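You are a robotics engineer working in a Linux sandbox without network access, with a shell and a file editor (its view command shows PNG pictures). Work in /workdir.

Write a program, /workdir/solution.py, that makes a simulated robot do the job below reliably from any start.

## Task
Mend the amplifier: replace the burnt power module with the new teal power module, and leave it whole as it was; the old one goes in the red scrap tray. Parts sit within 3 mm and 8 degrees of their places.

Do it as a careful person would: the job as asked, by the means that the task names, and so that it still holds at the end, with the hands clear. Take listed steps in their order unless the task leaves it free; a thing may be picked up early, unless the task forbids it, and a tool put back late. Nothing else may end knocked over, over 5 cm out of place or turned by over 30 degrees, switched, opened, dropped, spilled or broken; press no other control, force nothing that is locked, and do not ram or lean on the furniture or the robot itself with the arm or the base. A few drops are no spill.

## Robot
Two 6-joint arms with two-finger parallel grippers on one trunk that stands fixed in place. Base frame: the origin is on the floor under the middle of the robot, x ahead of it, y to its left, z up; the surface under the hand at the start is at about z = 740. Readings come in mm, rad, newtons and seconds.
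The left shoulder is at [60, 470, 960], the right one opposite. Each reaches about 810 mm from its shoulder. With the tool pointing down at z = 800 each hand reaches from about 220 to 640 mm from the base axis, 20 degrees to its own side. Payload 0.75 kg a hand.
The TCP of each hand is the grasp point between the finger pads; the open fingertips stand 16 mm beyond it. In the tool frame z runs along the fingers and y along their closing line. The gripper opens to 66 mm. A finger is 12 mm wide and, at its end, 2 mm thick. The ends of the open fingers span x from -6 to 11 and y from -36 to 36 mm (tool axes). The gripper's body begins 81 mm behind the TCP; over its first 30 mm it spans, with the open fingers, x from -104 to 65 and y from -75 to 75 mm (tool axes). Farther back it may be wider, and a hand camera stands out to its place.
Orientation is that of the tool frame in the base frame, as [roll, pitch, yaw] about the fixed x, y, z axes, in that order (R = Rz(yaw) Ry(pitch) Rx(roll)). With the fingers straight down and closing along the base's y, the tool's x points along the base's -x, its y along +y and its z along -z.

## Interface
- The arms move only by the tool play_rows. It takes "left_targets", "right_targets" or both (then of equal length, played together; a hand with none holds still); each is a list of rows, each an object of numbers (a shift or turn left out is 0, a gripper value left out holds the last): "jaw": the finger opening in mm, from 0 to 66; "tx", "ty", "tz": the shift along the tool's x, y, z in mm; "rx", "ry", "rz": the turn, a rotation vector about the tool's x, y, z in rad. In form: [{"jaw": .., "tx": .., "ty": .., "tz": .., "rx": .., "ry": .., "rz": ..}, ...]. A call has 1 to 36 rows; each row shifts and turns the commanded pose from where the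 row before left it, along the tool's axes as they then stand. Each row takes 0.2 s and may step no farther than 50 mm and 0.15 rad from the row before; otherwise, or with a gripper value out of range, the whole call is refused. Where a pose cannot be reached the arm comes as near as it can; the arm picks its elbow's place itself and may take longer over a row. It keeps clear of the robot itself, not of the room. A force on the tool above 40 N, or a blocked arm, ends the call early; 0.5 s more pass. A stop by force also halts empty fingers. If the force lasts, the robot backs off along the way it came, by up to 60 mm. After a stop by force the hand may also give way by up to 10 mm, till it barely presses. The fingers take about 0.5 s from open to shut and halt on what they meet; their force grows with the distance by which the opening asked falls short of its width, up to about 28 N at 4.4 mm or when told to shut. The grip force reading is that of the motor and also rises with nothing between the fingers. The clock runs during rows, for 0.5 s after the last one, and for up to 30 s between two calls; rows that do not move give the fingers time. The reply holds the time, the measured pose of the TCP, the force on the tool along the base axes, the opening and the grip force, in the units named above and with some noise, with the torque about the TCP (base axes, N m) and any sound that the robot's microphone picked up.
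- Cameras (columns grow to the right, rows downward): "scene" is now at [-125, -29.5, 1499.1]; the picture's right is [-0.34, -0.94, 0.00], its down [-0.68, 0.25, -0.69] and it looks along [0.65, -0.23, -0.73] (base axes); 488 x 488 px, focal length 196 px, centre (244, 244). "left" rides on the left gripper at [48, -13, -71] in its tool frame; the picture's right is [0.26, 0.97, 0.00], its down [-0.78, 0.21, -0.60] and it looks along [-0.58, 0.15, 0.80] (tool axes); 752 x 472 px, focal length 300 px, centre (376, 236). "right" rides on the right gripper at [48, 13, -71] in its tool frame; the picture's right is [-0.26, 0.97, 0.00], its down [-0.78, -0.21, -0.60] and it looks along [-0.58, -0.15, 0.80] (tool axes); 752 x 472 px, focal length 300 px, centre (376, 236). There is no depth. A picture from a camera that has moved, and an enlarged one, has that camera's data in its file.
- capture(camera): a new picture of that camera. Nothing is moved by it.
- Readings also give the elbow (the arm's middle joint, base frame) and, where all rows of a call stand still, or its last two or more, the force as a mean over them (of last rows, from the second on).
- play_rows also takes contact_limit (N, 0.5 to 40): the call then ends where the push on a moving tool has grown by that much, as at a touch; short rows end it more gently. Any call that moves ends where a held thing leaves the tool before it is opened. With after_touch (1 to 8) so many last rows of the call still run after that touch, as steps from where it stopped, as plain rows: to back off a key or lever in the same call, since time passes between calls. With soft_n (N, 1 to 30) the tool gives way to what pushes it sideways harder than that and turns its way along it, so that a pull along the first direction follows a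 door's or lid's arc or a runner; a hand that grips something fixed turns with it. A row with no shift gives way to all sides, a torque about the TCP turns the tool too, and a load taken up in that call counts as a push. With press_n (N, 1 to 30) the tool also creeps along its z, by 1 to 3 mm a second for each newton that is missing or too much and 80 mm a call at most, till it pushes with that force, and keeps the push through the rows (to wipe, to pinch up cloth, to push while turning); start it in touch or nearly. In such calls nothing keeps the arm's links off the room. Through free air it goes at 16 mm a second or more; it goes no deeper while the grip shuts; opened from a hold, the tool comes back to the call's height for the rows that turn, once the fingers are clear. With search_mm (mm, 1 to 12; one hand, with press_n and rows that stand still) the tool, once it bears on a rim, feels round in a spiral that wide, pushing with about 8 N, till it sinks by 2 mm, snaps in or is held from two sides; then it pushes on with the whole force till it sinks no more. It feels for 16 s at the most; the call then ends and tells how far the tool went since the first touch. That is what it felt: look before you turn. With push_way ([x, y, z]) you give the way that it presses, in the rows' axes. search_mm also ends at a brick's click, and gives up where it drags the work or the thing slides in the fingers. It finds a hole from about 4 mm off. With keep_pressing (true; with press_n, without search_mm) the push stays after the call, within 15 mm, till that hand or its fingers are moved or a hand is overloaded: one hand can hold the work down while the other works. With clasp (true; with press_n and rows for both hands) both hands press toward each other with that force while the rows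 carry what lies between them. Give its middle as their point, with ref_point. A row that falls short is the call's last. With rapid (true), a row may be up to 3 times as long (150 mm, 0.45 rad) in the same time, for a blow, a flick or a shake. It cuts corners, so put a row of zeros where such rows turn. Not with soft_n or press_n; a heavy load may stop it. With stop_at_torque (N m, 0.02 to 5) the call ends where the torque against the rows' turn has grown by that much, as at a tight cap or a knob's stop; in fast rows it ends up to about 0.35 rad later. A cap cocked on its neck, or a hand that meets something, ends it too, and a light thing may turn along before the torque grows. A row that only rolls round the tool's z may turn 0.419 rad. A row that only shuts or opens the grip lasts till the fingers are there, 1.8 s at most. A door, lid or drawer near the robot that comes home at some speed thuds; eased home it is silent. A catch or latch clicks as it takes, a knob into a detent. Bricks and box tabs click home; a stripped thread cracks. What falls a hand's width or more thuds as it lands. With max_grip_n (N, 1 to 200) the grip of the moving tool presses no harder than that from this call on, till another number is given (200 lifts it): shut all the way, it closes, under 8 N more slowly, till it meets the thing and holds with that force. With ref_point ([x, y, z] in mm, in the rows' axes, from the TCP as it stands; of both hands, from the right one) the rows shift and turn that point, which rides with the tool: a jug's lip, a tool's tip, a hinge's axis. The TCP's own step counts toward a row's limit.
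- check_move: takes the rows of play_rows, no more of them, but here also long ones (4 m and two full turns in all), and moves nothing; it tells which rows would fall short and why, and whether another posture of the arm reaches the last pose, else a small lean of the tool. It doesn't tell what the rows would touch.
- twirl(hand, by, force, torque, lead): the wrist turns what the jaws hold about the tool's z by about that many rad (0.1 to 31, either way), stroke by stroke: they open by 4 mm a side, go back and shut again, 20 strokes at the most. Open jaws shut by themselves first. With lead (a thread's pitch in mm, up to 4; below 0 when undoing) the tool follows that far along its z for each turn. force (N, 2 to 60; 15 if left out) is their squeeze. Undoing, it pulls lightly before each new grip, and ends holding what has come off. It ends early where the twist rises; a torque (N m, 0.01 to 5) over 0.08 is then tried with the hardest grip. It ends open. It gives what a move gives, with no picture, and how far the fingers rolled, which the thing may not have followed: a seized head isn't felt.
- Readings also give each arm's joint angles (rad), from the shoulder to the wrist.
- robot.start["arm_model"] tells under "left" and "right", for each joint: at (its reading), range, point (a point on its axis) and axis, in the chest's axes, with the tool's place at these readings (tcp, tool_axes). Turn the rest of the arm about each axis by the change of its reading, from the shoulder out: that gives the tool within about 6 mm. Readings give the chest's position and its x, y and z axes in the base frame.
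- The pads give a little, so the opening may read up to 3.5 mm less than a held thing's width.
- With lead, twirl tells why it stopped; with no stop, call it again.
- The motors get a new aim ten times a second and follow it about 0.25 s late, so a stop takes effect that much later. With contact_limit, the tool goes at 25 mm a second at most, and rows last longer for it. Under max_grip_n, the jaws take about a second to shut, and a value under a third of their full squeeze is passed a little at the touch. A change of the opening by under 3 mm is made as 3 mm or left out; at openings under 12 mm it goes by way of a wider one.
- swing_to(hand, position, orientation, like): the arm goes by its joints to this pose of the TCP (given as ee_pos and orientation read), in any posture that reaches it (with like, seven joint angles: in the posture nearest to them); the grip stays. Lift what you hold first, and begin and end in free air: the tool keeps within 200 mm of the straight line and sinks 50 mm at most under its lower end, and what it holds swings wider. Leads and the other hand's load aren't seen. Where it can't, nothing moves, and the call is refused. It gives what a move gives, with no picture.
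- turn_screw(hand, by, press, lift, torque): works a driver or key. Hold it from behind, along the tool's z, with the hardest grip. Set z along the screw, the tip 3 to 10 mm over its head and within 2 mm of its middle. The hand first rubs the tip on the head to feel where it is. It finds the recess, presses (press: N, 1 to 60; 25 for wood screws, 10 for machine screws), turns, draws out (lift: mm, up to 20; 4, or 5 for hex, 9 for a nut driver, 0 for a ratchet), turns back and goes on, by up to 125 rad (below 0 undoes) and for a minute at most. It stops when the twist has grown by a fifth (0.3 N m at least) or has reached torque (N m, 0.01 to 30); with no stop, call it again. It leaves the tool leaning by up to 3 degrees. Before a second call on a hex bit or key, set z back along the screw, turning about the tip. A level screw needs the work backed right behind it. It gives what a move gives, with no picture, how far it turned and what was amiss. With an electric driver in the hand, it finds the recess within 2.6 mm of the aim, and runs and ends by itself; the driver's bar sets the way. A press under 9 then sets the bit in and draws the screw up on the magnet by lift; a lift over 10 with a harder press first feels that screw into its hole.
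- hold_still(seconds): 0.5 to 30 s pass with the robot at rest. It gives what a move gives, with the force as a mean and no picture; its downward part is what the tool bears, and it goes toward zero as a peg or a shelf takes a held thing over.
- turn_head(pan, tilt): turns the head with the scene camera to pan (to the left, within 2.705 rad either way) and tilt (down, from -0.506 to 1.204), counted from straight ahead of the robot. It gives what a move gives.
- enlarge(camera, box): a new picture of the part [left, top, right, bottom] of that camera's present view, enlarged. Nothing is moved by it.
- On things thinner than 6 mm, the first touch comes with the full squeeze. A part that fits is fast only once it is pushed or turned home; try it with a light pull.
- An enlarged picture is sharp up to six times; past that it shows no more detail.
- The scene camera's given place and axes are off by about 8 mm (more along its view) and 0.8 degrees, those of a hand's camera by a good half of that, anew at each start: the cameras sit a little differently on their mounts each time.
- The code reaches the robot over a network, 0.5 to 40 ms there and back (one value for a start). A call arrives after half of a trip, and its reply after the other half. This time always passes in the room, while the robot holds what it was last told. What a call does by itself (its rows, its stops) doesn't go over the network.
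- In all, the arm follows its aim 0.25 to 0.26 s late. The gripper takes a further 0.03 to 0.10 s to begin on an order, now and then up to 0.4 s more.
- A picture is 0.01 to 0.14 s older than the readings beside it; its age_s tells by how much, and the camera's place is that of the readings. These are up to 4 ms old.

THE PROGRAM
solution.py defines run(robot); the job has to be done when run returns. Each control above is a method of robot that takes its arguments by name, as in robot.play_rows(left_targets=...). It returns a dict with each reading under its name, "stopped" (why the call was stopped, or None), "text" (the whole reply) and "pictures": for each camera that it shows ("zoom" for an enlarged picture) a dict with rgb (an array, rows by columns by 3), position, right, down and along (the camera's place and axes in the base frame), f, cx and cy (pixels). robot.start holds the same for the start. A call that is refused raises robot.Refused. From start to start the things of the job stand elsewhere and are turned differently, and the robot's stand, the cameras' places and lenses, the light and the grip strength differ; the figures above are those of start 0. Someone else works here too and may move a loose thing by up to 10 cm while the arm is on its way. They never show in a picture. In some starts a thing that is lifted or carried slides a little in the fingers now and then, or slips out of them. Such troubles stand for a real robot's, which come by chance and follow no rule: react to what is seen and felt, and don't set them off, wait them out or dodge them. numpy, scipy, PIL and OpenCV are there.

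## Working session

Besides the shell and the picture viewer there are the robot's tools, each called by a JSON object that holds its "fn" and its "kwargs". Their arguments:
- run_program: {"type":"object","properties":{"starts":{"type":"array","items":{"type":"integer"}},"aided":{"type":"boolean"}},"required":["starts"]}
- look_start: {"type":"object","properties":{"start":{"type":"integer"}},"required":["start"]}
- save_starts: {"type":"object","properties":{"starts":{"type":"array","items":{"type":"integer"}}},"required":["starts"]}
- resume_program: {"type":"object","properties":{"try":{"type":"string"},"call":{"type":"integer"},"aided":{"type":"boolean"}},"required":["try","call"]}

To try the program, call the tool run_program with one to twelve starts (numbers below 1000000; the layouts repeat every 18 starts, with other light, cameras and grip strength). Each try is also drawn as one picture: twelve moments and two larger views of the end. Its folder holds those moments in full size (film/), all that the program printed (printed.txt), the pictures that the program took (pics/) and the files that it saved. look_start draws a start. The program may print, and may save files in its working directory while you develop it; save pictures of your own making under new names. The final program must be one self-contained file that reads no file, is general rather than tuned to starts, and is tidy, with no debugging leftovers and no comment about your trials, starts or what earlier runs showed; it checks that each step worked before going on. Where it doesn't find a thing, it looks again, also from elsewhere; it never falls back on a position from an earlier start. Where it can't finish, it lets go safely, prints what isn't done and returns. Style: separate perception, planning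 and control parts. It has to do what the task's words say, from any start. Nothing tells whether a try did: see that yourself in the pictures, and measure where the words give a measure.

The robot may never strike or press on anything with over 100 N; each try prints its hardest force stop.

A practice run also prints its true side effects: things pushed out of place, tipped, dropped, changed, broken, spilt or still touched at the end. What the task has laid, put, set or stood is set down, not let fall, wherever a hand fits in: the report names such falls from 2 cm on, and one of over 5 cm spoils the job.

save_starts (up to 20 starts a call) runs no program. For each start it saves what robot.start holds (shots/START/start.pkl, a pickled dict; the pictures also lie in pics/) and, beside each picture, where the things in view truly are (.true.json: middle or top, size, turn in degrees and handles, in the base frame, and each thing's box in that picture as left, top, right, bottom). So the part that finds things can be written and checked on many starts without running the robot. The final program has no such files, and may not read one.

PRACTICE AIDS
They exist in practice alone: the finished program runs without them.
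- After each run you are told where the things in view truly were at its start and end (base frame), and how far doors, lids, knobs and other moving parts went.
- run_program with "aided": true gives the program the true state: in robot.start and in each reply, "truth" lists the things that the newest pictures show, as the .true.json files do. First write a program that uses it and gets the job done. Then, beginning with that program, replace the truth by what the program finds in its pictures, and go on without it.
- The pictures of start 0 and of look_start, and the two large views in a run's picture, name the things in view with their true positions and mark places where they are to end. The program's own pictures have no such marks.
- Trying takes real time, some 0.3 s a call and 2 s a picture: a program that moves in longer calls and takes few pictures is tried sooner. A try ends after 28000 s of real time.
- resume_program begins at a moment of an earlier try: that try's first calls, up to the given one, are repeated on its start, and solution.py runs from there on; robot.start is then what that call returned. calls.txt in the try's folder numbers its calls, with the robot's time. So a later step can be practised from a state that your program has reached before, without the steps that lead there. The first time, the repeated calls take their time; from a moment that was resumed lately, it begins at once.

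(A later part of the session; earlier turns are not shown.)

```bash
cd /workdir; cat src/00_head.py src/10_geometry.py src/30_shapes.py src/35_things.py
```

```text
"""Mends the amplifier: lid and heat sink off, burnt module into the scrap tray, new module in,
heat sink and lid back on. The right hand does the work; the left holds the case down."""
import contextlib
import dataclasses
import functools
import itertools

import cv2
import numpy as np
from scipy.optimize import least_squares
from scipy.spatial import ConvexHull
from scipy.spatial.transform import Rotation


# ---------------------------------------------------------------------------
# Geometry helpers (mm and rad; a pose is a 4 x 4 matrix)
# ---------------------------------------------------------------------------

EX, EY, EZ = np.eye(3)


def unit(v):
    v = np.asarray(v, float)
    return v / np.maximum(np.linalg.norm(v, axis=-1, keepdims=True), 1e-9)


def pose(shift=(0, 0, 0), turn=(0, 0, 0)):
    """The pose with this shift and this rotation vector."""
    out = np.eye(4)
    out[:3, :3] = cv2.Rodrigues(np.asarray(turn, float))[0]
    out[:3, 3] = shift
    return out


def flat(x, y, z, yaw=0.0):
    return pose((x, y, z), (0, 0, yaw))


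def inverse(t):
    out = np.eye(4)
    out[:3, :3] = t[:3, :3].T
    out[:3, 3] = -t[:3, :3].T @ t[:3, 3]
    return out


def carry(t, points):
    return np.asarray(points, float) @ t[:3, :3].T + t[:3, 3]


def turn_of(t):
    return Rotation.from_matrix(t[:3, :3]).as_rotvec()


def six(t):
    return np.r_[t[:3, 3], turn_of(t)]


def gap(goal, now):
    """Shift and turn from one pose to another, along the outer frame's axes."""
    return np.r_[goal[:3, 3] - now[:3, 3], turn_of(goal @ inverse(now))]


def yaw_of(t):
    return float(np.arctan2(t[1, 0] - t[0, 1], t[0, 0] + t[1, 1]))


def tilt_of(t):
    return float(np.arccos(np.clip(t[2, 2], -1, 1)))


def level(t):
    return flat(*t[:3, 3], yaw_of(t))


def twins(t):
    """The two poses that look alike for a thing that fits either way round."""
    return t, t @ flat(0, 0, 0, np.pi)


def twin_near(t, other):
    return min(twins(t), key=lambda twin: np.linalg.norm(turn_of(inverse(other) @ twin)))


def is_near(t, other, mm, degrees):
    change = six(inverse(other) @ twin_near(t, other))
    return np.linalg.norm(change[:3]) < mm and np.linalg.norm(change[3:]) < np.radians(degrees)


def raised(t, by):
    return shifted(t, EZ * by)


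def wrap(angle, period=2 * np.pi):
    return (angle + period / 2) % period - period / 2


def shifted(t, by):
    """The same pose, moved along the outer frame's axes."""
    out = t.copy()
    out[:3, 3] += by
    return out


def spread(shift_mm, turn_deg):
    """Six standard deviations of a pose."""
    return np.r_[np.broadcast_to(shift_mm, 3), np.radians(np.broadcast_to(turn_deg, 3))].astype(float)


def corners(low, high):
    return np.array(list(itertools.product(*zip(low, high))), float)


def between(start, end, count):
    """Evenly spaced poses on the straight way from one pose to another, the last one included."""
    turn = turn_of(inverse(start) @ end)
    return [shifted(start @ pose(turn=turn * k / count), (end - start)[:3, 3] * k / count) for k in range(1, count + 1)]


# ---------------------------------------------------------------------------
# Perception: the shapes of the things
# ---------------------------------------------------------------------------

def finger_shape(opening):
    """The fingers in the tool's frame: their outlines as the hand camera sees them."""
    shape = Shape(1.5)
    for s in (-1, 1):
        tip, ridge, near, far, heel = (np.array([x, s * (y + opening / 2), z]) for x, y, z in (
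            (8.55, 3.4, 12.4), (13.4, 13.35, -11), (4.8, 0, 16), (-2.1, 0, 16), (-18.65, 4.6, -30)))
        shape.line(tip, ridge, s * EY + EZ, -BRIGHT)
        shape.line(near, far, -s * EY, -BRIGHT)
        shape.line(far + 0.05 * (heel - far), heel, -s * EY, -BRIGHT)
    return shape


@functools.lru_cache(maxsize=None)
def finger_solids(opening):
    blade = [(8.4, -0.6, 16.6), (8.4, 2.8, 16.6), (-2.7, -0.6, 16.6), (-2.7, 2.8, 16.6),
             (16, 3, -20), (16, 18, -20), (-34, 6.5, -70), (-34, 30, -70), (16, 30, -70), (16, 6.5, -70)]
    knuckle = [(x, y, z) for y in (6, 30) for x, z in ((12, -22), (19, -28), (24, -35), (26, -44), (24, -70), (0, -70))]
    return [Solid([(x, s * (y + opening / 2), z) for x, y, z in part]) for s in (-1, 1) for part in (blade, knuckle)]


def lid_shape():
    """Origin: the middle of the lid's top face."""
    shape = Shape(3)
    for s in (-1, 1):
        shape.line((s * 60, -81, 0), (s * 60, 81, 0), s * EX, BLUE, -s * EX)
        shape.line((-53, s * 88.1, 0), (53, s * 88.1, 0), s * EY, BLUE, -s * EY)
        shape.line((s * 59.6, -81, 0), (s * 59.6, 81, 0), s * EX, BRIGHT, s * EX)
        shape.line((-53, s * 87.4, 0), (53, s * 87.4, 0), s * EY, BRIGHT, s * EY)
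        for k, e in itertools.product(range(6), (-1, 1)):
            y = s * (47.95 + 6 * k)
            shape.line((e * 42.1, y - 0.8, 0.47), (e * 42.1, y + 0.8, 0.47), e * EX, -BRIGHT)
            if k in (0, 5):
                shape.line((-40, y + e * 1.5, 0.47), (40, y + e * 1.5, 0.47), e * EY, -BRIGHT)
        shape.line((s * 7, -32, 22.8), (s * 7, 32, 22.8), s * EX + EZ / 2, -BRIGHT, -s * EX + EZ / 4)
        shape.line((-4.5, s * 35.7, 23.5), (4.5, s * 35.7, 23.5), s * EY, -BRIGHT, -s * EY)
        shape.line((-5, s * 33.9, 0), (5, s * 33.9, 0), s * EY, -BRIGHT, s * EY)
    shape.solids = [block((-6, -35, 15), (6, 35, 22)), block((-5.5, 26, 0), (5.5, 33.5, 15)),
                    block((-5.5, -33.5, 0), (5.5, -26, 15))]
    return shape


def case_shape():
    """The open amplifier. Origin: the middle of its rim."""
    shape = Shape(3)
    for s in (-1, 1):
        shape.line((s * 60, -81, 0), (s * 60, 81, 0), s * EX, BLUE, -s * EX)
        shape.line((-53, s * 88, 0), (53, s * 88, 0), s * EY, BLUE, -s * EY)
        shape.line((s * 59.75, -81, 0), (s * 59.75, 81, 0), s * EX, ANY, s * EX)
        shape.line((-53, s * 87.65, 0), (53, s * 87.65, 0), s * EY, BRIGHT, s * EY)
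        shape.line((s * 57, -80, 0), (s * 57, 80, 0), -s * EX, BRIGHT)
        shape.line((-52, s * 85, 0), (52, s * 85, 0), -s * EY, BRIGHT)
    return shape


def sink_shape():
    """Origin: the middle of the heat sink's underside. It mirrors what is round it."""
    shape = Shape(1.0, echoes=(6.3 * EX, -6.3 * EX))
    for s in (-1, 1):
        shape.line((-18.5, s * 38.1, 4), (18.5, s * 38.1, 4), s * EY, ANY)
        for e in (-1, 1):
            shape.line((e * 20.05, s * 24, 4), (e * 20.05, s * 36.5, 4), e * EX, ANY)
        shape.circle((0, s * 31.1, 4), 2.7, ANY)
        shape.line((s * 19.85, -21, 20), (s * 19.85, 21, 20), s * EX, ANY, -s * EX)
    shape.step = 7
    for s, k in itertools.product((-1, 1), range(-3, 4)):
        shape.line((6.29 * k + s * 0.95, -21, 20), (6.29 * k + s * 0.95, 21, 20), s * EX, ANY)
    shape.solids = [block((-19.9, -22.9, 4), (19.9, 22.9, 19.5))]
    return shape


def new_module_shape():
    """Origin: the middle of the white label on top."""
    shape = Shape(1.2)
    shape.rectangle(15, 21, 0, -TEAL, 1.5)
    for s in (-1, 1):
        shape.line((s * 16, -20, -12.3), (s * 16, 20, -12.3), -EZ, TEAL, s * EX)
        shape.line((-14, s * 22, -12.3), (14, s * 22, -12.3), -EZ, TEAL, s * EY)
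    return shape


def old_module_shape():
    """Origin: the middle of the scorched label on top."""
    shape = Shape(1.2)
    shape.rectangle(15, 21, 0, BRIGHT, 1.5)
    return shape


def tray_shape():
    """The tray's outline on the mat. Origin: the middle of its rim."""
    shape = Shape(3)
    for s, (z, near) in itertools.product((-1, 1), ((0, -1), (-25, 1))):
        down = EZ * (z < 0)
        shape.line((s * 50, -48, z), (s * 50, 48, z), s * EX - down, RED, near * s * EX)
        shape.line((-38, s * 60, z), (38, s * 60, z), s * EY - down, RED, near * s * EY)
    return shape


def carrier_shape():
    """Origin: the middle of its top."""
    shape = Shape(3)
    shape.rectangle(28, 35, 0, GREY, 7)
    return shape


TABLE, RIM = 740.0, 800.0       # heights of the table and of the open case
PALE = (0.18, 0.17, 0.09)       # the tint of white and grey things


@dataclasses.dataclass(frozen=True, eq=False)
class Thing:
    """What a thing looks like and how it is handled. Its x runs across it, its y along it."""
    name: str
    shape: Shape
    half: tuple             # of its outline from above
    height: float           # of its origin above what it stands on
    boxes: tuple            # its body, as (low, high) corners
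    tints: tuple = ()       # log(red / green) and log(blue / green) less the mat's, and their spread
    topples: bool = False
    seat: tuple = None      # where its origin belongs in the case
    entry: float = 0.0      # how far above that it first meets its seat
    widths: tuple = ()      # where fingers can take it: across, and perhaps along
    grasp: float = 0.0      # the TCP's height above its origin then

    def solids(self):
        return [block(np.add(low, 0.6), np.subtract(high, 0.6)) for low, high in self.boxes]

    def corners(self):
        return np.vstack([corners(*box) for box in self.boxes])

    @property
    def levels(self):
        """The heights at which its origin is looked for: on the table and at its seat."""
        heights = [TABLE + self.height] + ([RIM + self.seat[2]] if self.seat else [])
        return heights if np.ptp(heights) > 20 else heights[:1]

    def seated(self, case, above=0.0):
        return case @ flat(*np.add(self.seat, EZ * above))


def open_box(half_x, half_y, depth, wall, floor):
    low, high = np.array([-half_x, -half_y, -depth]), np.array([half_x, half_y, 0])
    return ((low, (half_x, half_y, floor - depth)), (low, (wall - half_x, half_y, 0)), (low, (half_x, wall - half_y, 0)),
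            ((half_x - wall, -half_y, -depth), high), ((-half_x, half_y - wall, -depth), high))


MODULE = dict(half=(16, 22), height=20.3, boxes=(((-16, -22, -12.3), (16, 22, 0)), ((-4, -12, -20.3), (4, 12, -12))),
              topples=True, seat=(0, -28, -27.4), entry=8, widths=(32, 44), grasp=3)
NEW = Thing("the new module", new_module_shape(), tints=(PALE, (-0.8, 0.15, 0.4)), **MODULE)
OLD = Thing("the burnt module", old_module_shape(), tints=(PALE, (0.42, -0.02, 0.2)), **MODULE)
SINK = Thing("the heat sink", sink_shape(), (20, 38), 0, (((-20, -38, 0), (20, 38, 4)), ((-20, -23, 0), (20, 23, 20))),
             ((*PALE[:2], 0.2),), seat=(0, -28, -27.6), entry=10, widths=(40,), grasp=21.5)
LID = Thing("the lid", lid_shape(), (60, 88), 8.4, (((-60, -88, -8.4), (60, 88, 0)), ((-7, -36, 0), (7, 36, 24))),
            ((0.05, 0.32, 0.1),), seat=(0, 0, 2.0), entry=6, widths=(14,), grasp=21.5)
CASE = Thing("the amplifier", case_shape(), (60, 88), 60, (
    *open_box(60, 88, 60, 3, 10), ((-42, 30, -50), (42, 77, -19)), ((-73, -80, -45), (-60, 80, -15))))
TRAY_DEPTH = 22
TRAY = Thing("the scrap tray", tray_shape(), (50, 60), 26, open_box(50, 60, 26, 5, 4), ((1.3, 0, 0.4),))
CARRIER = Thing("the carrier", carrier_shape(), (28, 35), 12, (((-28, -35, -12), (28, 35, 0)),), (PALE,))
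```

```bash
cd /workdir; cat src/80_job.py
```

```text
# ---------------------------------------------------------------------------
# Control: the job
# ---------------------------------------------------------------------------

ROUNDS = 8      # of looking and acting, for each step
UNMOVED = spread(0.4, 0.1)      # how far the case may seem to be from where it was just measured
LEFT_REST = pointing_down((280, 300, 1000), 0)
LEFT_LOOKOUTS = [pointing_down(place, 0) for place in ((330, 300, 900), (330, 200, 940))]
RIGHT_LOOKOUTS = [pointing_down(place, 0) for place in ((300, -480, 920), (330, -400, 900))]
SURVEY = [pointing_down(place, yaw) for place, yaw in (((290, -250, 980), 20), ((380, -480, 960), 90), ((300, -470, 960), 0))]
# Tool poses in the amplifier's frame, from which each arm's joints are calibrated
RIGHT_STATIONS = [pointing_down((-100, 10, 110), 0), pointing_down((-60, -90, 100), 45),
                  pointing_down((0, -140, 100), 90), pointing_down((0, -50, 70), 90)]
LEFT_STATIONS = [pointing_down((-30, 100, 100), -70), pointing_down((-10, 70, 60), -90, -15),
                 pointing_down((-75, 40, 80), -10), pointing_down((-10, 90, 60), -90, -30)]
# The left hand's shut fingertips on the transformer; the two hands lean away from each other
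BRACE = pointing_down((0, 46, -18.3), -90, -42) @ pose((-8.4, 0, -16.6))
BRACE_WAIT = shifted(BRACE, (0, 70, 80))
UNPLUGGING = grasp_of(OLD, way=0, flip=180, lean=15, spare=14)


class Job:
    """Each step looks, and tells if its goal is met; if not, it acts once."""

    def __init__(self, robot):
        self.robot, self.room, self.head = robot, Room(), Head(robot)
        self.left, self.right = Hand(robot, "left", self.room), Hand(robot, "right", self.room)
        self.snapped = set()
        self.braced = None      # the case as the left hand sees it, while that hand is at it
        self.steps = [("find the amplifier", self.get_ready),
                      ("take off the lid", lambda: self.set_aside(LID)),
                      ("take off the heat sink", lambda: self.set_aside(SINK)),
                      ("put the burnt module in the scrap tray", self.scrap),
                      ("fit the new module", lambda: self.fit(NEW)),
                      ("refit the heat sink", lambda: self.fit(SINK)),
                      ("refit the lid", lambda: self.fit(LID))]

    def run(self):
        while self.steps and self.persist(*self.steps[0]):
            self.steps.pop(0)
        self.persist("draw the hands back", self.withdraw)
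        print("Not done: " + "; ".join(name for name, _ in self.steps) if self.steps else "The amplifier is mended.")

    def persist(self, name, step):
        troubled = False
        for _ in range(ROUNDS):
            try:
                if troubled:
                    self.recover()
                troubled = False
                if step():
                    return True
            except (Trouble, self.robot.Refused) as trouble:
                print(f"{name}: {trouble}")
                troubled = True
        return False

    # Steps

    def get_ready(self):
        for hand, rest in ((self.left, LEFT_REST), (self.right, RIGHT_LOOKOUTS[0])):
            hand.arm.anchor()
            hand.arm.glide(rest)
        view = self.head.look()
        rough = next((at for at in view.places(LID) if at[2, 3] > RIM), None)
        self.calibrate_camera(self.right, RIGHT_LOOKOUTS)
        if rough is None:
            raise Trouble("the amplifier is not seen")
        self.room.poses.update({LID: rough, CASE: rough @ inverse(LID.seated(np.eye(4)))})
        self.room.update(LID, self.right.calibrate_joints(LID, rough, RIGHT_STATIONS))
        case = self.room.poses[CASE]
        self.room.poses.update({part: part.seated(case) for part in (SINK, OLD)})
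        self.head.correct(rough, self.room.poses[LID])
        view.place = self.head.place
        self.head.map_mat(view)
        for thing in (CASE, LID):
            view.hide(thing, self.room.poses[thing])
        for thing in (TRAY, NEW, CARRIER):
            for at in itertools.islice(view.places(thing), 1):
                self.room.poses[thing] = at
                view.hide(thing, at)
        foot = view.backdrop(((case[0, 3] + 70, -540), (case[0, 3] + 380, 240)))
        if foot:
            self.room.add_backdrop(*foot)
        return True

    def set_aside(self, part):
        self.observe(part)
        if self.room.is_aside(part):
            return True
        self.pick(part)
        self.park()

    def scrap(self):
        hand, room = self.right, self.room
        case = room.poses[CASE]
        if room.is_home(OLD):
            self.prepare_brace()
        self.observe(OLD)
        if not room.is_home(OLD):
            self.end_brace()
            self.look_round(OLD)
            if TRAY in room.poses and room.is_in(OLD, TRAY):
                return True
        elif self.braced is None or not is_near(case, room.poses[CASE], 4, 3):
            raise Trouble("the amplifier has been moved")
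        self.pick(OLD)
        floor = self.observe(TRAY) @ flat(0, 0, OLD.height - TRAY_DEPTH)
        at = self.reachable_place(floor @ flat(0, 0, 0, k * np.pi / 4) for k in (0, -1, -2, 1))
        hand.travel(raised(at, 45) @ inverse(hand.grip))
        hand.check_grip()
        hand.confirm(TRAY)
        hand.lower_onto(at)

    def fit(self, part):
        if part in self.snapped:
            self.observe(part)
            if self.room.is_home(part, 2.5, 4):
                return True
            self.snapped.remove(part)
        ready = part is not LID or self.room.is_aside(LID)
        if ready:
            self.gauge_case(part)
        self.observe(part)
        if part is NEW:
            self.look_round(part)
        self.pick(part)
        seat = plan_seat(self.room, self.right.chain, part, self.right.grasp)
        if ready and seat is not None:
            self.seat(part, seat)
        else:
            self.park()

    def withdraw(self):
        self.recover()
        self.right.travel(RIGHT_LOOKOUTS[0])
        return True

    # Looking

    def calibrate_camera(self, hand, lookouts):
        for lookout in lookouts:
            hand.travel(lookout)
            if hand.calibrate_camera():
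                return
        raise Trouble("the fingers are not seen")

    def guesses(self, thing):
        """Where to look for a thing: where it was, where the head sees it, where the hand sees it from above."""
        if thing in self.room.poses:
            yield self.room.poses[thing]
        self.right.travel(RIGHT_LOOKOUTS[0])
        yield from self.head.look().places(thing)
        for station in SURVEY:
            self.right.travel(station)
            yield from self.right.look(thing).places(thing)

    def observe(self, thing):
        """Go and measure where a thing is."""
        hand, room = self.right, self.room
        if thing in PARTS and thing is not LID and room.is_home(thing):
            self.observe(CASE)
            with contextlib.suppress(Trouble):
                return hand.confirm(thing)
        for guess in self.guesses(thing):
            for viewpoint in itertools.islice(plan_viewpoints(room, hand.chain, hand.points, guess, 10 + thing.half[1] / 2), 2):
                hand.travel(viewpoint)
                at = hand.look(thing).spot(thing, guess)
                if at is not None:
                    room.update(thing, level(at) if tilt_of(at) < 0.08 else at)
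                    return room.poses[thing]
        raise Trouble(f"{thing.name} is not found")

    def look_round(self, thing):
        """Note where the thing's neighbours are now."""
        here = self.room.poses[thing]
        for other in (CASE, TRAY, CARRIER):
            was = self.room.poses.get(other, flat(*here[:2, 3], other.levels[0]))
            if np.linalg.norm((was - here)[:2, 3]) < 120 + other.half[1]:
                at = self.right.look(other).spot(other, was)
                if at is not None and not is_near(at, was, 10, 5):
                    self.room.update(other, level(at))

    def gauge_case(self, part):
        """A part in the hand hides much of the case, so measure that beforehand; for the lid,
        which hides it all, from where the hand will then be."""
        hand, case = self.right, self.observe(CASE)
        if part is LID:
            grasp = plan_grasp(self.room, hand.chain, LID)
            seat = plan_seat(self.room, hand.chain, LID, grasp)
            if seat is not None:
                hand.travel(raised(case @ seat @ grasp.tool, 12))
                hand.confirm(CASE, slack=UNMOVED)

    # Handling

    def pick(self, part):
        hand, plugged = self.right, self.room.is_home(part)
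        hand.close_on(part, UNPLUGGING if self.braced is not None else plan_grasp(self.room, hand.chain, part))
        start = hand.arm.tool
        if self.braced is not None:
            self.brace()
            hand.unplug(48)
            self.end_brace()
        elif plugged:
            hand.unplug(12)
        hand.lift(start)

    def reachable_place(self, places):
        """The first of these poses, either way round, that the held part can be brought to."""
        hand = self.right
        for at in places:
            at = min(twins(at), key=lambda twin: abs(heading(twin @ inverse(hand.grip)) - np.pi / 4))
            if hand.can_bring(at):
                return at
        raise Trouble(f"there is no place within reach for {hand.held.name}")

    def park(self):
        """Set the held part down on bare mat, or else where it was taken."""
        hand = self.right
        self.head.map_mat(self.head.look())
        places = free_places(self.room, hand.chain, hand.held, self.head.grid, self.head.bare)
        at = self.reachable_place(itertools.chain(itertools.islice(places, 300), [hand.origin]))
        hand.travel(raised(at, 25) @ inverse(hand.grip))
        hand.check_grip()
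        hand.lower_onto(at)

    def seat(self, part, seat):
        hand, room = self.right, self.room

        def goal(above):
            return raised(room.poses[CASE] @ seat, part.entry + above) @ inverse(hand.grip)

        for _ in range(2):
            hand.travel(goal(25))
            for above, within in ((20, FAIR), (5, FINE)):
                hand.arm.glide(goal(above), pace=8)
                hand.arm.settle(goal(above), within)
                hand.check_grip()
                if part is not LID and above > 10:
                    hand.confirm(CASE, slack=UNMOVED)
            hand.arm.settle(goal(4))
            if hand.push_home(room.poses[CASE] @ seat):
                self.snapped.add(part)
                return hand.let_go()
            hand.arm.relax()
            hand.unplug(12)
        raise Trouble(f"{part.name} does not go home")

    def prepare_brace(self):
        self.right.travel(RIGHT_LOOKOUTS[0])
        self.calibrate_camera(self.left, LEFT_LOOKOUTS)
        self.braced = self.left.calibrate_joints(CASE, self.room.poses[CASE], LEFT_STATIONS)
        self.left.arm.glide(self.braced @ BRACE_WAIT)
        self.left.arm.jaws(0)

    def brace(self):
        arm, goal = self.left.arm, self.braced @ BRACE
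        arm.glide(raised(goal, 30), pace=15)
        arm.settle(raised(goal, 30), FAIR)
        arm.glide(raised(goal, 5), pace=6)
        for force in (2, 6, 12, 18):
            arm.lean(goal, -force)
        if abs(arm.tool[2, 3] - goal[2, 3]) > 9:
            raise Trouble("the left hand does not find the transformer")

    def end_brace(self):
        if self.braced is not None:
            arm = self.left.arm
            arm.relax()
            arm.glide(raised(arm.tool, 25), self.braced @ BRACE_WAIT, pace=15)
            arm.glide(LEFT_REST)
            self.braced = None

    def recover(self):
        """Get both hands empty and into free air."""
        hand = self.right
        if hand.is_holding and is_near(hand.load, hand.held.seated(self.room.poses[CASE]), 8, 8):
            hand.let_go()
        self.end_brace()
        if hand.is_holding:
            hand.arm.glide(cruising(self.room, hand.points, hand.arm.tool), pace=10)
            hand.arm.anchor()
            self.park()
        elif hand.held:
            self.room.poses[hand.held] = flat(*hand.load[:2, 3], hand.held.levels[0], yaw_of(hand.load))
            hand.held = None
        if hand.grasp:
            hand.back_off()
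        hand.arm.glide(cruising(self.room, hand.points, hand.arm.tool))
        hand.arm.anchor()


def run(robot):
    Job(robot).run()
```

```bash
cd /workdir; cat src/70_hand.py src/60_arm.py
```

```text
# ---------------------------------------------------------------------------
# Control: a hand with its camera and its load
# ---------------------------------------------------------------------------

class Hand:
    def __init__(self, robot, side, room):
        self.arm = Arm(robot, side)
        self.eye = Eye(robot, self.arm)
        self.chain, self.room = self.arm.chain, room
        self.held = self.grasp = self.origin = None     # the held thing, how it is held and where it was taken
        self.grip = np.eye(4)       # the held thing's pose in the tool's frame

    @property
    def load(self):
        """The held thing's pose in the room."""
        return self.arm.tool @ self.grip

    @property
    def points(self):
        points = hand_points(round(self.arm.opening))
        return np.vstack([points, carry(self.grip, wire(self.held.corners, 20))]) if self.held else points

    def travel(self, goal):
        route = plan_route(self.room, self.points, self.arm.tool, goal)
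        if route is None:
            raise Trouble("there is no free way for the hand")
        self.arm.glide(*route)

    def can_bring(self, at):
        """Whether the held thing can be set down in this pose."""
        tool = at @ inverse(self.grip)
        return (is_workable(self.room, self.chain, hand_points(self.grasp.opening), raised(tool, 4), 2)
                and plan_route(self.room, self.points, self.arm.tool, raised(tool, 25)) is not None)

    def look(self, thing, at=None):
        """A view in which all else that is known hides the thing; a close one if its pose is given."""
        view = self.eye.look(None if at is None else carry(at, 1.4 * thing.corners + np.sign(thing.corners) * 8))
        for other, there in self.room.poses.items():
            if other is not thing:
                view.hide(other, there)
        if self.held and self.held is not thing:
            view.hide(self.held, self.load)
        return view

    def calibrate_camera(self):
        views = []
        for opening in (30, 66):
            self.arm.jaws(opening)
            views.append((self.eye.look().picture, self.arm.opening))
        return self.eye.fit_mount(views)

    def calibrate_joints(self, thing, at, stations):
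        """Look at a thing of known height from these poses in its frame; gives its pose."""
        sightings, height = [], at[2, 3]
        self.arm.offsets = np.zeros(6)
        for station in stations:
            if is_workable(self.room, self.chain, self.points, at @ station, 10):
                self.travel(at @ station)
                seen = self.look(thing).spot(thing, at, slack=spread(4, 1) if sightings else spread(12, 2.5))
                if seen is not None:
                    sightings.append((self.arm.angles, inverse(self.arm.tool) @ seen))
                    self.arm.offsets, at, miss = fit_offsets(self.chain, sightings, height)
        if len(sightings) < 3 or miss > 4:
            self.arm.offsets = np.zeros(6)
            raise Trouble(f"{thing.name} was not seen at one place from several sides")
        return at

    def confirm(self, thing, mm=10, degrees=12, slack=None):
        """Take a close look at a thing that should be where it was."""
        was = self.room.poses[thing]
        at = self.look(thing, was).spot(thing, was, 0, slack)
        if at is None or not is_near(at, was, mm, degrees):
            raise Trouble(f"{thing.name} is no longer seen where it was")
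        self.room.update(thing, level(at) if tilt_of(at) < 0.08 else at)
        return self.room.poses[thing]

    @property
    def is_holding(self):
        return self.held is not None and self.arm.opening > self.grasp.width - 6

    def check_grip(self):
        """See how the held thing sits in the fingers; it may have slid towards their tips."""
        if not self.is_holding:
            raise Trouble(f"{self.held.name} has left the fingers")
        axes = np.abs(self.grip[:3, :3]).T
        play = spread(axes @ (2, 0.5, 2), axes @ (1, 4, 1))
        view, fits = self.look(self.held, self.load), []
        for slide in (0, 5, 10, 15):
            guess = self.arm.tool @ pose((0, 0, slide)) @ self.grip
            fits.append(view.locate(self.held, guess, play, 2 * play + spread(1, 1)))
            if fits[-1].sure and fits[-1].share > CERTAIN:
                break
        fit = max(fits, key=lambda fit: fit.share * fit.sure)
        if not fit.sure:
            raise Trouble(f"{self.held.name} is not seen in the fingers")
        self.grip = inverse(self.arm.tool) @ fit.pose

    def close_on(self, thing, grasp):
        back = pose((0, 0, -HOVER))
        self.arm.jaws(grasp.opening)
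        self.travel(self.room.poses[thing] @ grasp.tool @ back)
        goal = self.confirm(thing) @ grasp.tool
        self.arm.settle(goal @ back, FAIR)
        self.arm.glide(goal, pace=10)
        self.arm.settle(goal)
        at = self.confirm(thing, 5, 8)
        self.arm.settle(at @ grasp.tool)
        self.grasp, self.grip = grasp, inverse(self.arm.tool) @ at
        self.arm.jaws(0)
        if not -4.5 < self.arm.opening - grasp.width < 2:
            raise Trouble(f"the fingers did not close on {thing.name}")
        self.held, self.origin = thing, self.room.poses.pop(thing)

    def unplug(self, limit):
        """Pull harder by degrees till the held thing comes loose."""
        start = self.arm.tool
        self.arm.sounds.clear()
        for force in range(3, limit + 1, 3):
            self.arm.lean(start, force)
            if self.arm.heard("pop") or self.arm.tool[2, 3] > start[2, 3] + 8:
                return
        raise Trouble(f"{self.held.name} does not come loose")

    def lift(self, start):
        self.arm.glide(raised(start, 25), cruising(self.room, self.points, raised(start, 40)), pace=10)
        self.check_grip()

    def lower_onto(self, at):
        goal = at @ inverse(self.grip)
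        self.arm.settle(raised(goal, 20), FAIR)
        self.arm.glide(raised(goal, 5), pace=6)
        for force in (2, 5, 8):
            self.arm.lean(goal, -force)
        if self.load[2, 3] > at[2, 3] + 9:
            raise Trouble(f"something lies under {self.held.name}")
        self.let_go()

    def push_home(self, seat):
        """Feed the held thing down into its seat, and press harder while it does not move.
        Tells whether it went in."""
        self.arm.sounds.clear()
        force, height = 1, self.load[2, 3] - seat[2, 3]
        while force < (32 if height < self.held.entry - 3 else 20):
            self.arm.lean(raised(seat, max(height - 3, 0)) @ inverse(self.grip), -force)
            if self.arm.heard("snap"):
                return True
            before, height = height, self.load[2, 3] - seat[2, 3]
            force += 3 * (before - height < 0.8)
        return force >= 32

    def let_go(self):
        self.arm.relax()
        self.room.poses[self.held], self.held = self.load, None
        self.back_off()

    def back_off(self):
        self.arm.jaws(self.grasp.opening)
        self.grasp = None
        self.arm.glide(self.arm.tool @ pose((0, 0, -HOVER)), pace=12)


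# ---------------------------------------------------------------------------
# Control: one arm
# ---------------------------------------------------------------------------

SHOULDER = 1
SLACK = np.radians([0.08, 0, 0.15, 0.08, 0.08, 0.1])         # how far a moving joint trails its aim
SHOULDER_LAG = {1: np.radians([0.05, -0.4]), -1: np.radians([-1.5, -2.8])}   # likewise, near and far
SAG = np.radians([0, 0, -0.45, 0, 0.05, 0])
NEAR_AND_FAR = (290, 560)
STIFFNESS = np.array([200, 260, 330, 80, 100, 30]) * 1e3     # N mm / rad
FINE = spread((0.5, 0.5, 2.0), (0.7, 0.7, 0.4))              # how near a hand has to get to its goal
FAIR = spread((1.5, 1.5, 3), 1.0)


class Arm:
    """Moves a hand along straight lines. The joints are soft and stick, so each is aimed beyond
    its goal by the lag that it has shown when moving that way."""

    def __init__(self, robot, side):
        self.robot, self.side = robot, side
        self.chain = Chain(robot.start["arm_model"][side], np.round(robot.start["chest position"]))
        self.offsets = np.zeros(6)      # true joint angles less the read ones
        self.way = np.ones(6)
        self.trim = {1: np.zeros(6), -1: np.zeros(6)}
        self.sounds = []
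        self._note(robot.start)
        self.aim = self.angles.copy()

    def _note(self, reply):
        def reading(name):
            return np.array(reply[f"{self.side}_{name}"], float)

        self.read_pose = pose(reading("ee_pos"), Rotation.from_euler("xyz", reading("orientation")).as_rotvec())
        self.angles = reading("joint angles")[self.chain.moving]
        self.angles = self.angles_at(self.read_pose)
        self.opening, self.force = float(reading("gripper_width")), reading("contact_force")
        self.stopped = reply["stopped"]
        if reply.get("heard"):
            self.sounds.append(str(reply["heard"]))

    def angles_at(self, read_pose):
        angles = self.chain.solve(read_pose, self.angles)
        return self.angles if angles is None else angles

    @property
    def tool(self):
        return self.chain.forward(self.angles + self.offsets)[0]

    def _usual_lag(self, angles):
        reach = np.linalg.norm((self.chain.forward(angles)[0][:3, 3] - self.chain.points[SHOULDER])[:2])
        lag = SLACK * self.way + SAG
        lag[SHOULDER] = np.interp(reach, NEAR_AND_FAR, SHOULDER_LAG[self.way[SHOULDER]])
        return lag

    def _aim_for(self, angles, before):
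        change = angles - before
        self.way = np.where(np.abs(change) > 5e-4, np.sign(change), self.way)
        return angles + self._usual_lag(angles) + self.trim[self.way[SHOULDER]]

    def _learn(self, gain):
        seen = np.clip(self.aim - self.angles - self._usual_lag(self.angles), -0.04, 0.04)
        change = gain * (seen - self.trim[self.way[SHOULDER]])
        self.trim[self.way[SHOULDER]] += change
        self.trim[-self.way[SHOULDER]] += np.where(np.arange(6) == SHOULDER, 0, change)

    def _send(self, aims, rest=0):
        """Play these joint aims, one a row."""
        rows, here = [], self.chain.forward(self.aim)[0]
        for aim in aims:
            there = self.chain.forward(aim)[0]
            size = six(inverse(here) @ there)
            parts = int(max(np.linalg.norm(size[:3]) / 48, np.linalg.norm(size[3:]) / 0.145)) + 1
            for step in between(here, there, parts):
                rows.append(dict(zip(("tx", "ty", "tz", "rx", "ry", "rz"), six(inverse(here) @ step).tolist())))
                here = step
        rows += [{}] * rest
        for first in range(0, len(rows), 36):
            self._note(self.robot.play_rows(**{f"{self.side}_targets": rows[first:first + 36]}))
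            if self.stopped:
                self.aim = self.angles.copy()
                raise Trouble(self.stopped)
        self.aim = aims[-1]

    def anchor(self):
        """Make the commanded pose a known one; the hand has to be in free air."""
        goal = self.chain.forward(self.aim)[0]
        like = np.zeros(7)
        like[self.chain.moving] = self.aim
        self._note(self.robot.swing_to(
            hand=self.side, position=goal[:3, 3].tolist(), like=like.tolist(),
            orientation=Rotation.from_matrix(goal[:3, :3]).as_euler("xyz").tolist()))

    def glide(self, *goals, pace=30, free=True):
        """Go through these poses along straight lines, by `pace` mm a row."""
        aims, here, angles = [], self.tool, self.angles
        for goal in goals:
            size = gap(goal, here)
            count = int(max(np.linalg.norm(size[:3]), np.linalg.norm(size[3:]) * 250) / pace) + 1
            for step in between(here, goal, count):
                ahead = self.chain.solve(step, angles + self.offsets)
                if ahead is None:
                    raise Trouble("a pose is out of the arm's reach")
                aims.append(self._aim_for(ahead - self.offsets, angles))
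                angles = ahead - self.offsets
            here = goal
        self._send(aims, rest=1)
        if free:
            self._learn(0.7)

    def nudge(self, goal, within=FINE, free=True):
        """One small correction, which spares the shoulder a change of direction where it can."""
        tool, jacobian = self.chain.forward(self.angles + self.offsets)
        miss, jacobian = gap(goal, tool) / within, jacobian / within[:, None]
        change = np.linalg.solve(jacobian, miss)
        if change[SHOULDER] * self.way[SHOULDER] < 0:
            jacobian[:, SHOULDER] = 0
            without = np.linalg.lstsq(jacobian, miss, rcond=None)[0]
            if np.abs(miss - jacobian @ without).max() < 0.8:
                change = without
        self._send([self._aim_for(self.angles + change, self.angles)], rest=1)
        if free:
            self._learn(0.45)

    def settle(self, goal, within=FINE, tries=8):
        """Correct till the hand is at the goal; tells whether it got there."""
        for _ in range(tries):
            if self.is_at(goal, within):
                return True
            self.nudge(goal, within)
        return self.is_at(goal, within)

    def lean(self, goal, force):
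        """Aim at the goal and add a force straight up (down, if below 0) on what stops the hand."""
        tool, jacobian = self.chain.forward(self.angles + self.offsets)
        angles = self.angles + np.linalg.solve(jacobian, gap(goal, tool))
        heading = np.linalg.solve(jacobian, np.r_[EZ * 10 * np.sign(force), 0, 0, 0])
        self._send([self._aim_for(angles, angles - heading) + jacobian[2] * force / STIFFNESS], rest=1)

    def relax(self):
        """Stop pushing: the shoulder's friction then holds the hand where it is."""
        aims = [self._aim_for(self.angles, self.angles - way * 0.01 * np.eye(6)[SHOULDER]) for way in (-1, 1)]
        self._send([np.mean(aims, 0) - SLACK * self.way])

    def is_at(self, goal, within):
        return bool(np.all(np.abs(gap(goal, self.tool)) < within))

    def heard(self, sound):
        return any(sound in words for words in self.sounds)

    def jaws(self, opening):
        self._note(self.robot.play_rows(**{f"{self.side}_targets": [{"jaw": float(opening)}]}))
```

```bash
cd /workdir; cat src/52_room.py src/54_plans.py src/50_chain.py
```

```text
# ---------------------------------------------------------------------------
# Planning: what stands where
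# ---------------------------------------------------------------------------

FIXTURES = (((-500, -900, 0), (1200, 900, TABLE)),      # the table
            ((-500, -900, 0), (170, 900, 833)),         # the robot's platform
            ((-500, -900, 0), (1200, -645, 1500)))      # the wall
GRIPPER = (((-30, -75, -111), (30, 75, -81)), ((-104, -26, -130), (65, 26, -81)),
           ((35, -32, -95), (65, 32, -60)), ((-45, -45, -220), (45, 45, -111)))
PARTS = (LID, SINK, OLD, NEW)


def wire(points, pitch):
    """Points along the edges of the convex body with these corners."""
    edges = {pair for face in ConvexHull(points).simplices for pair in itertools.combinations(sorted(face), 2)}
    out = np.vstack([np.linspace(points[a], points[b], int(np.linalg.norm(points[a] - points[b]) / pitch) + 2)
                     for a, b in edges])
    return out[np.unique(np.round(out / pitch * 2), axis=0, return_index=True)[1]]


@functools.lru_cache(maxsize=None)
def hand_points(opening):
    return np.vstack([wire(solid.points, 5) for solid in finger_solids(opening)] + [wire(corners(*box), 25) for box in GRIPPER])


def box_distance(points, low, high):
    out = np.maximum(low - points, points - high)
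    return (np.linalg.norm(np.maximum(out, 0), axis=1) + np.minimum(out.max(1), 0)).min()


class Room:
    """The last known poses of the things."""

    def __init__(self):
        self.poses = {}
        self.fixtures = [(np.eye(4), box) for box in FIXTURES]

    def add_backdrop(self, first, last):
        """A board that leans back from the line between these two points of the table."""
        along = last - first
        at = flat(*first, TABLE, np.arctan2(-along[0], along[1])) @ pose(turn=(0, np.radians(18), 0))
        self.fixtures.append((at, ((0, -10, 0), (100, np.linalg.norm(along) + 10, 290))))

    def is_home(self, part, mm=4, degrees=6):
        return part in self.poses and is_near(self.poses[part], part.seated(self.poses[CASE]), mm, degrees)

    def is_aside(self, part):
        return self.clearance(carry(self.poses[part], wire(part.corners, 10)), part, fixtures=False) > 8

    def is_in(self, thing, vessel):
        x, y, z = (inverse(self.poses[vessel]) @ self.poses[thing])[:3, 3]
        return abs(x) < vessel.half[0] and abs(y) < vessel.half[1] and z < 15

    def update(self, thing, at):
        """Note a pose; what is fitted to the thing has moved with it."""
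        if thing is LID and self.is_home(LID) and abs(at[2, 3] - self.poses[LID][2, 3]) < 5:
            self.update(CASE, at @ inverse(LID.seated(np.eye(4))))
        elif thing is CASE:
            self.poses.update({part: part.seated(at) for part in PARTS if self.is_home(part)})
        self.poses[thing] = at

    def clearance(self, points, but=None, fixtures=True):
        boxes = [(at, box) for thing, at in self.poses.items() if thing is not but for box in thing.boxes]
        return min(box_distance(carry(inverse(at), points), *box) for at, box in boxes + self.fixtures * fixtures)

    def skyline(self):
        return max([RIM] + [carry(at, thing.corners)[:, 2].max() for thing, at in self.poses.items()])


# ---------------------------------------------------------------------------
# Planning: routes, viewpoints, grasps and free places
# ---------------------------------------------------------------------------

HOVER = 35          # how far from a grasp the hand stops to look
EASY = 20           # the arm's ease that fine work needs
PAD = (2.8, 0, 9)   # the middle of the finger pads in the tool's frame


class Trouble(Exception):
    """A step did not work."""


@dataclasses.dataclass
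class Grasp:
    tool: np.ndarray    # the tool's pose in the thing's frame
    width: float
    opening: float
    fits_case: bool     # whether the thing can be seated in this grasp


def heading(tool):
    return yaw_of(tool @ DOWN)


def cruising(room, points, tool):
    """The pose, raised if need be till the hand and its load are well above all things."""
    return raised(tool, max(0.0, room.skyline() + 22 - carry(tool, points)[:, 2].min()))


def plan_route(room, points, here, goal):
    """Up, across and down, if need be with a bend towards the robot; None if there is no free way.
    `points` outline the hand and its load."""
    move = gap(goal, here)
    if np.linalg.norm(move[:2]) < 12 and np.linalg.norm(move[3:]) < 0.2:
        return [goal]
    for extra, bend in sorted(itertools.product((0, 30, 60, 90), (0, 50, 100, 150)), key=sum):
        first, last = (raised(cruising(room, points, end), extra) for end in (here, goal))
        middle = shifted(between(first, last, 2)[0], -bend * EX)
        if abs(heading(first) - heading(last)) > np.pi:
            middle = middle @ flat(0, 0, 0, np.pi)
        clear = [room.clearance(carry(step, points)) for step in [first] + between(first, middle, 6) + between(middle, last, 6)]
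        if min(clear) > max(0, min(12, clear[0] - 1, clear[-1] - 1)):
            return [step for step in (first, middle, last) if not np.allclose(step, here) and not np.allclose(step, goal)] + [goal]
    return None


def is_workable(room, chain, points, tool, margin, but=None, ease=12):
    return (room.clearance(carry(tool, points), but) > margin
            and chain.ease(tool) > ease and chain.ease(raised(cruising(room, points, tool), 15)) > 10)


def plan_viewpoints(room, chain, points, at, back):
    """Tool poses from which the hand camera sees a place, `back` mm short of it."""
    for height, yaw in itertools.product((75, 130), (90, 45, 0, 135, -45)):
        tool = cruising(room, points, pointing_down(at[:3, 3] + EZ * height, yaw) @ pose((back, 0, 0)))
        if is_workable(room, chain, points, tool, 15):
            yield tool


def grasp_of(thing, way, flip, lean, spare):
    """Across the thing (way 0) or along it, with the hand flipped and leaning by these degrees."""
    tool = pointing_down((0, 0, thing.grasp - PAD[2]), 90 * (1 - way) + flip, lean) @ pose(np.negative(PAD))
    width = thing.widths[way]
    return Grasp(tool, width, width + spare, way == 0 and abs(lean) <= 15)


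def grasps_of(thing):
    """All grasps of a thing, each with a cost."""
    for way, flip, lean, spare in itertools.product(range(len(thing.widths)), (0, 180), (0, 15, -15, 30, -30, 45, -45), (14, 8)):
        yield abs(lean) / 2 + 3 * (14 - spare) + (0 if thing.topples else flip), grasp_of(thing, way, flip, lean, spare)


def plan_seat(room, chain, thing, grasp):
    """The thing's pose in the case's frame if it can be seated in this grasp, else None.
    Lid and heat sink go back the way round they were."""
    case = room.poses[CASE]
    seats = twins(thing.seated(np.eye(4)))[:1 + thing.topples] * grasp.fits_case
    for seat in sorted(seats, key=lambda seat: abs(heading(case @ seat @ grasp.tool) - np.pi / 4)):
        if is_workable(room, chain, hand_points(grasp.opening), case @ seat @ grasp.tool, 1, thing, EASY):
            return seat
    return None


def plan_grasp(room, chain, thing):
    """The best grasp of a thing where it lies; if possible, one in which it can be seated."""
    at = room.poses[thing]

    def cost(option):
        tool = at @ option[1].tool
        return option[0] + np.degrees(tilt_of(tool @ DOWN)) + abs(np.degrees(heading(tool)) - 45) / 10

    options = [grasp for _, grasp in sorted(grasps_of(thing), key=cost) if tilt_of(at @ grasp.tool @ DOWN) < 0.9]
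    for margin, ease, direct in ((2.3, EASY, True), (2.3, EASY, False), (0.5, 12, False)):
        for grasp in options:
            ends = (at @ grasp.tool @ pose((0, 0, -back)) for back in (0, HOVER))
            if ((grasp.fits_case or not direct)
                    and all(is_workable(room, chain, hand_points(grasp.opening), end, margin, thing, ease) for end in ends)
                    and not (direct and plan_seat(room, chain, thing, grasp) is None)):
                return grasp
    raise Trouble(f"the fingers cannot get at {thing.name}")


def free_places(room, chain, thing, grid, bare):
    """Poses for a thing on bare mat, away from the amplifier; the roomiest first."""
    bare = cv2.distanceTransform(np.pad(bare, 1).astype(np.uint8), cv2.DIST_L2, 5)[1:-1, 1:-1] * CELL
    reach = np.linalg.norm(grid[..., :2] - chain.points[1][:2], axis=-1)
    away = np.linalg.norm(grid[..., :2] - room.poses[CASE][:2, 3], axis=-1)
    options = []
    for yaw, half in ((0, thing.half), (-np.pi / 2, thing.half[::-1])):
        footprint = np.ones([2 * int(side / CELL) + 1 for side in half], np.uint8)
        spare = cv2.erode(bare.astype(np.float32), footprint, borderValue=0)
        merit = np.minimum(spare, 55) - np.abs(reach - 380) / 12 - away / 60
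        allowed = (spare > 12) & (reach > 260) & (away > 150 + max(half))
        options += [(merit[i, j], flat(*grid[i, j, :2], TABLE + thing.height, yaw))
                    for i, j in np.argwhere(allowed[::4, ::4]) * 4]
    options.sort(key=lambda option: -option[0])
    return (at for _, at in options if room.clearance(carry(at, wire(thing.corners, 10)), fixtures=False) > 12)


# ---------------------------------------------------------------------------
# Planning: the arm's kinematics
# ---------------------------------------------------------------------------

LEVER = np.array([1, 1, 1, 100, 100, 100.0])     # mm that a unit of each part of a gap counts as
DOWN = np.diag([-1.0, 1, -1, 1])


def pointing_down(position, yaw, lean=0):
    """The tool's pose with the fingers down. At yaw 0 they close along y; they lean about that line (degrees)."""
    return flat(*position, np.radians(yaw)) @ DOWN @ pose(turn=(0, np.radians(lean), 0))


class Chain:
    """An arm's six moving joints."""

    def __init__(self, model, chest):
        self.moving = [k for k, axis in enumerate(model["axis"]) if np.any(axis)]
        self.at, self.range, axes, points = (
            np.array(model[key], float)[self.moving] for key in ("at", "range", "axis", "point"))
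        self.axes, self.points = unit(axes), points + chest
        self.tool = pose(np.add(model["tcp"], chest), Rotation.from_matrix(np.transpose(model["tool_axes"])).as_rotvec())

    def forward(self, angles):
        """The tool's pose and its Jacobian."""
        link, axes, points = np.eye(4), [], []
        for axis, point, change in zip(self.axes, self.points, angles - self.at):
            axes.append(link[:3, :3] @ axis)
            points.append(carry(link, point))
            turn = pose(turn=axis * change)
            link = link @ shifted(turn, point - carry(turn, point))
        tool = link @ self.tool
        return tool, np.vstack([np.cross(axes, tool[:3, 3] - np.array(points)).T, np.transpose(axes)])

    def solve(self, goal, angles):
        """Joint angles near the given ones that give this pose, or None."""
        for _ in range(40):
            tool, jacobian = self.forward(angles)
            miss = gap(goal, tool)
            if np.abs(miss * LEVER).max() < 0.005:
                return angles if np.all((angles > self.range[:, 0]) & (angles < self.range[:, 1])) else None
            step = np.linalg.lstsq(jacobian, miss, rcond=None)[0]
            angles = angles + step / max(1.0, np.abs(step).max() / 0.3)
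        return None

    def ease(self, goal):
        """How freely the arm moves at this pose (mm/rad): little if it is stretched, folded or at a joint's end."""
        angles = self.solve(goal, self.at)
        if angles is None or np.abs(angles[:, None] - self.range).min() < 0.06:
            return 0.0
        return np.linalg.svd(self.forward(angles)[1] * LEVER[:, None], compute_uv=False).min()
```

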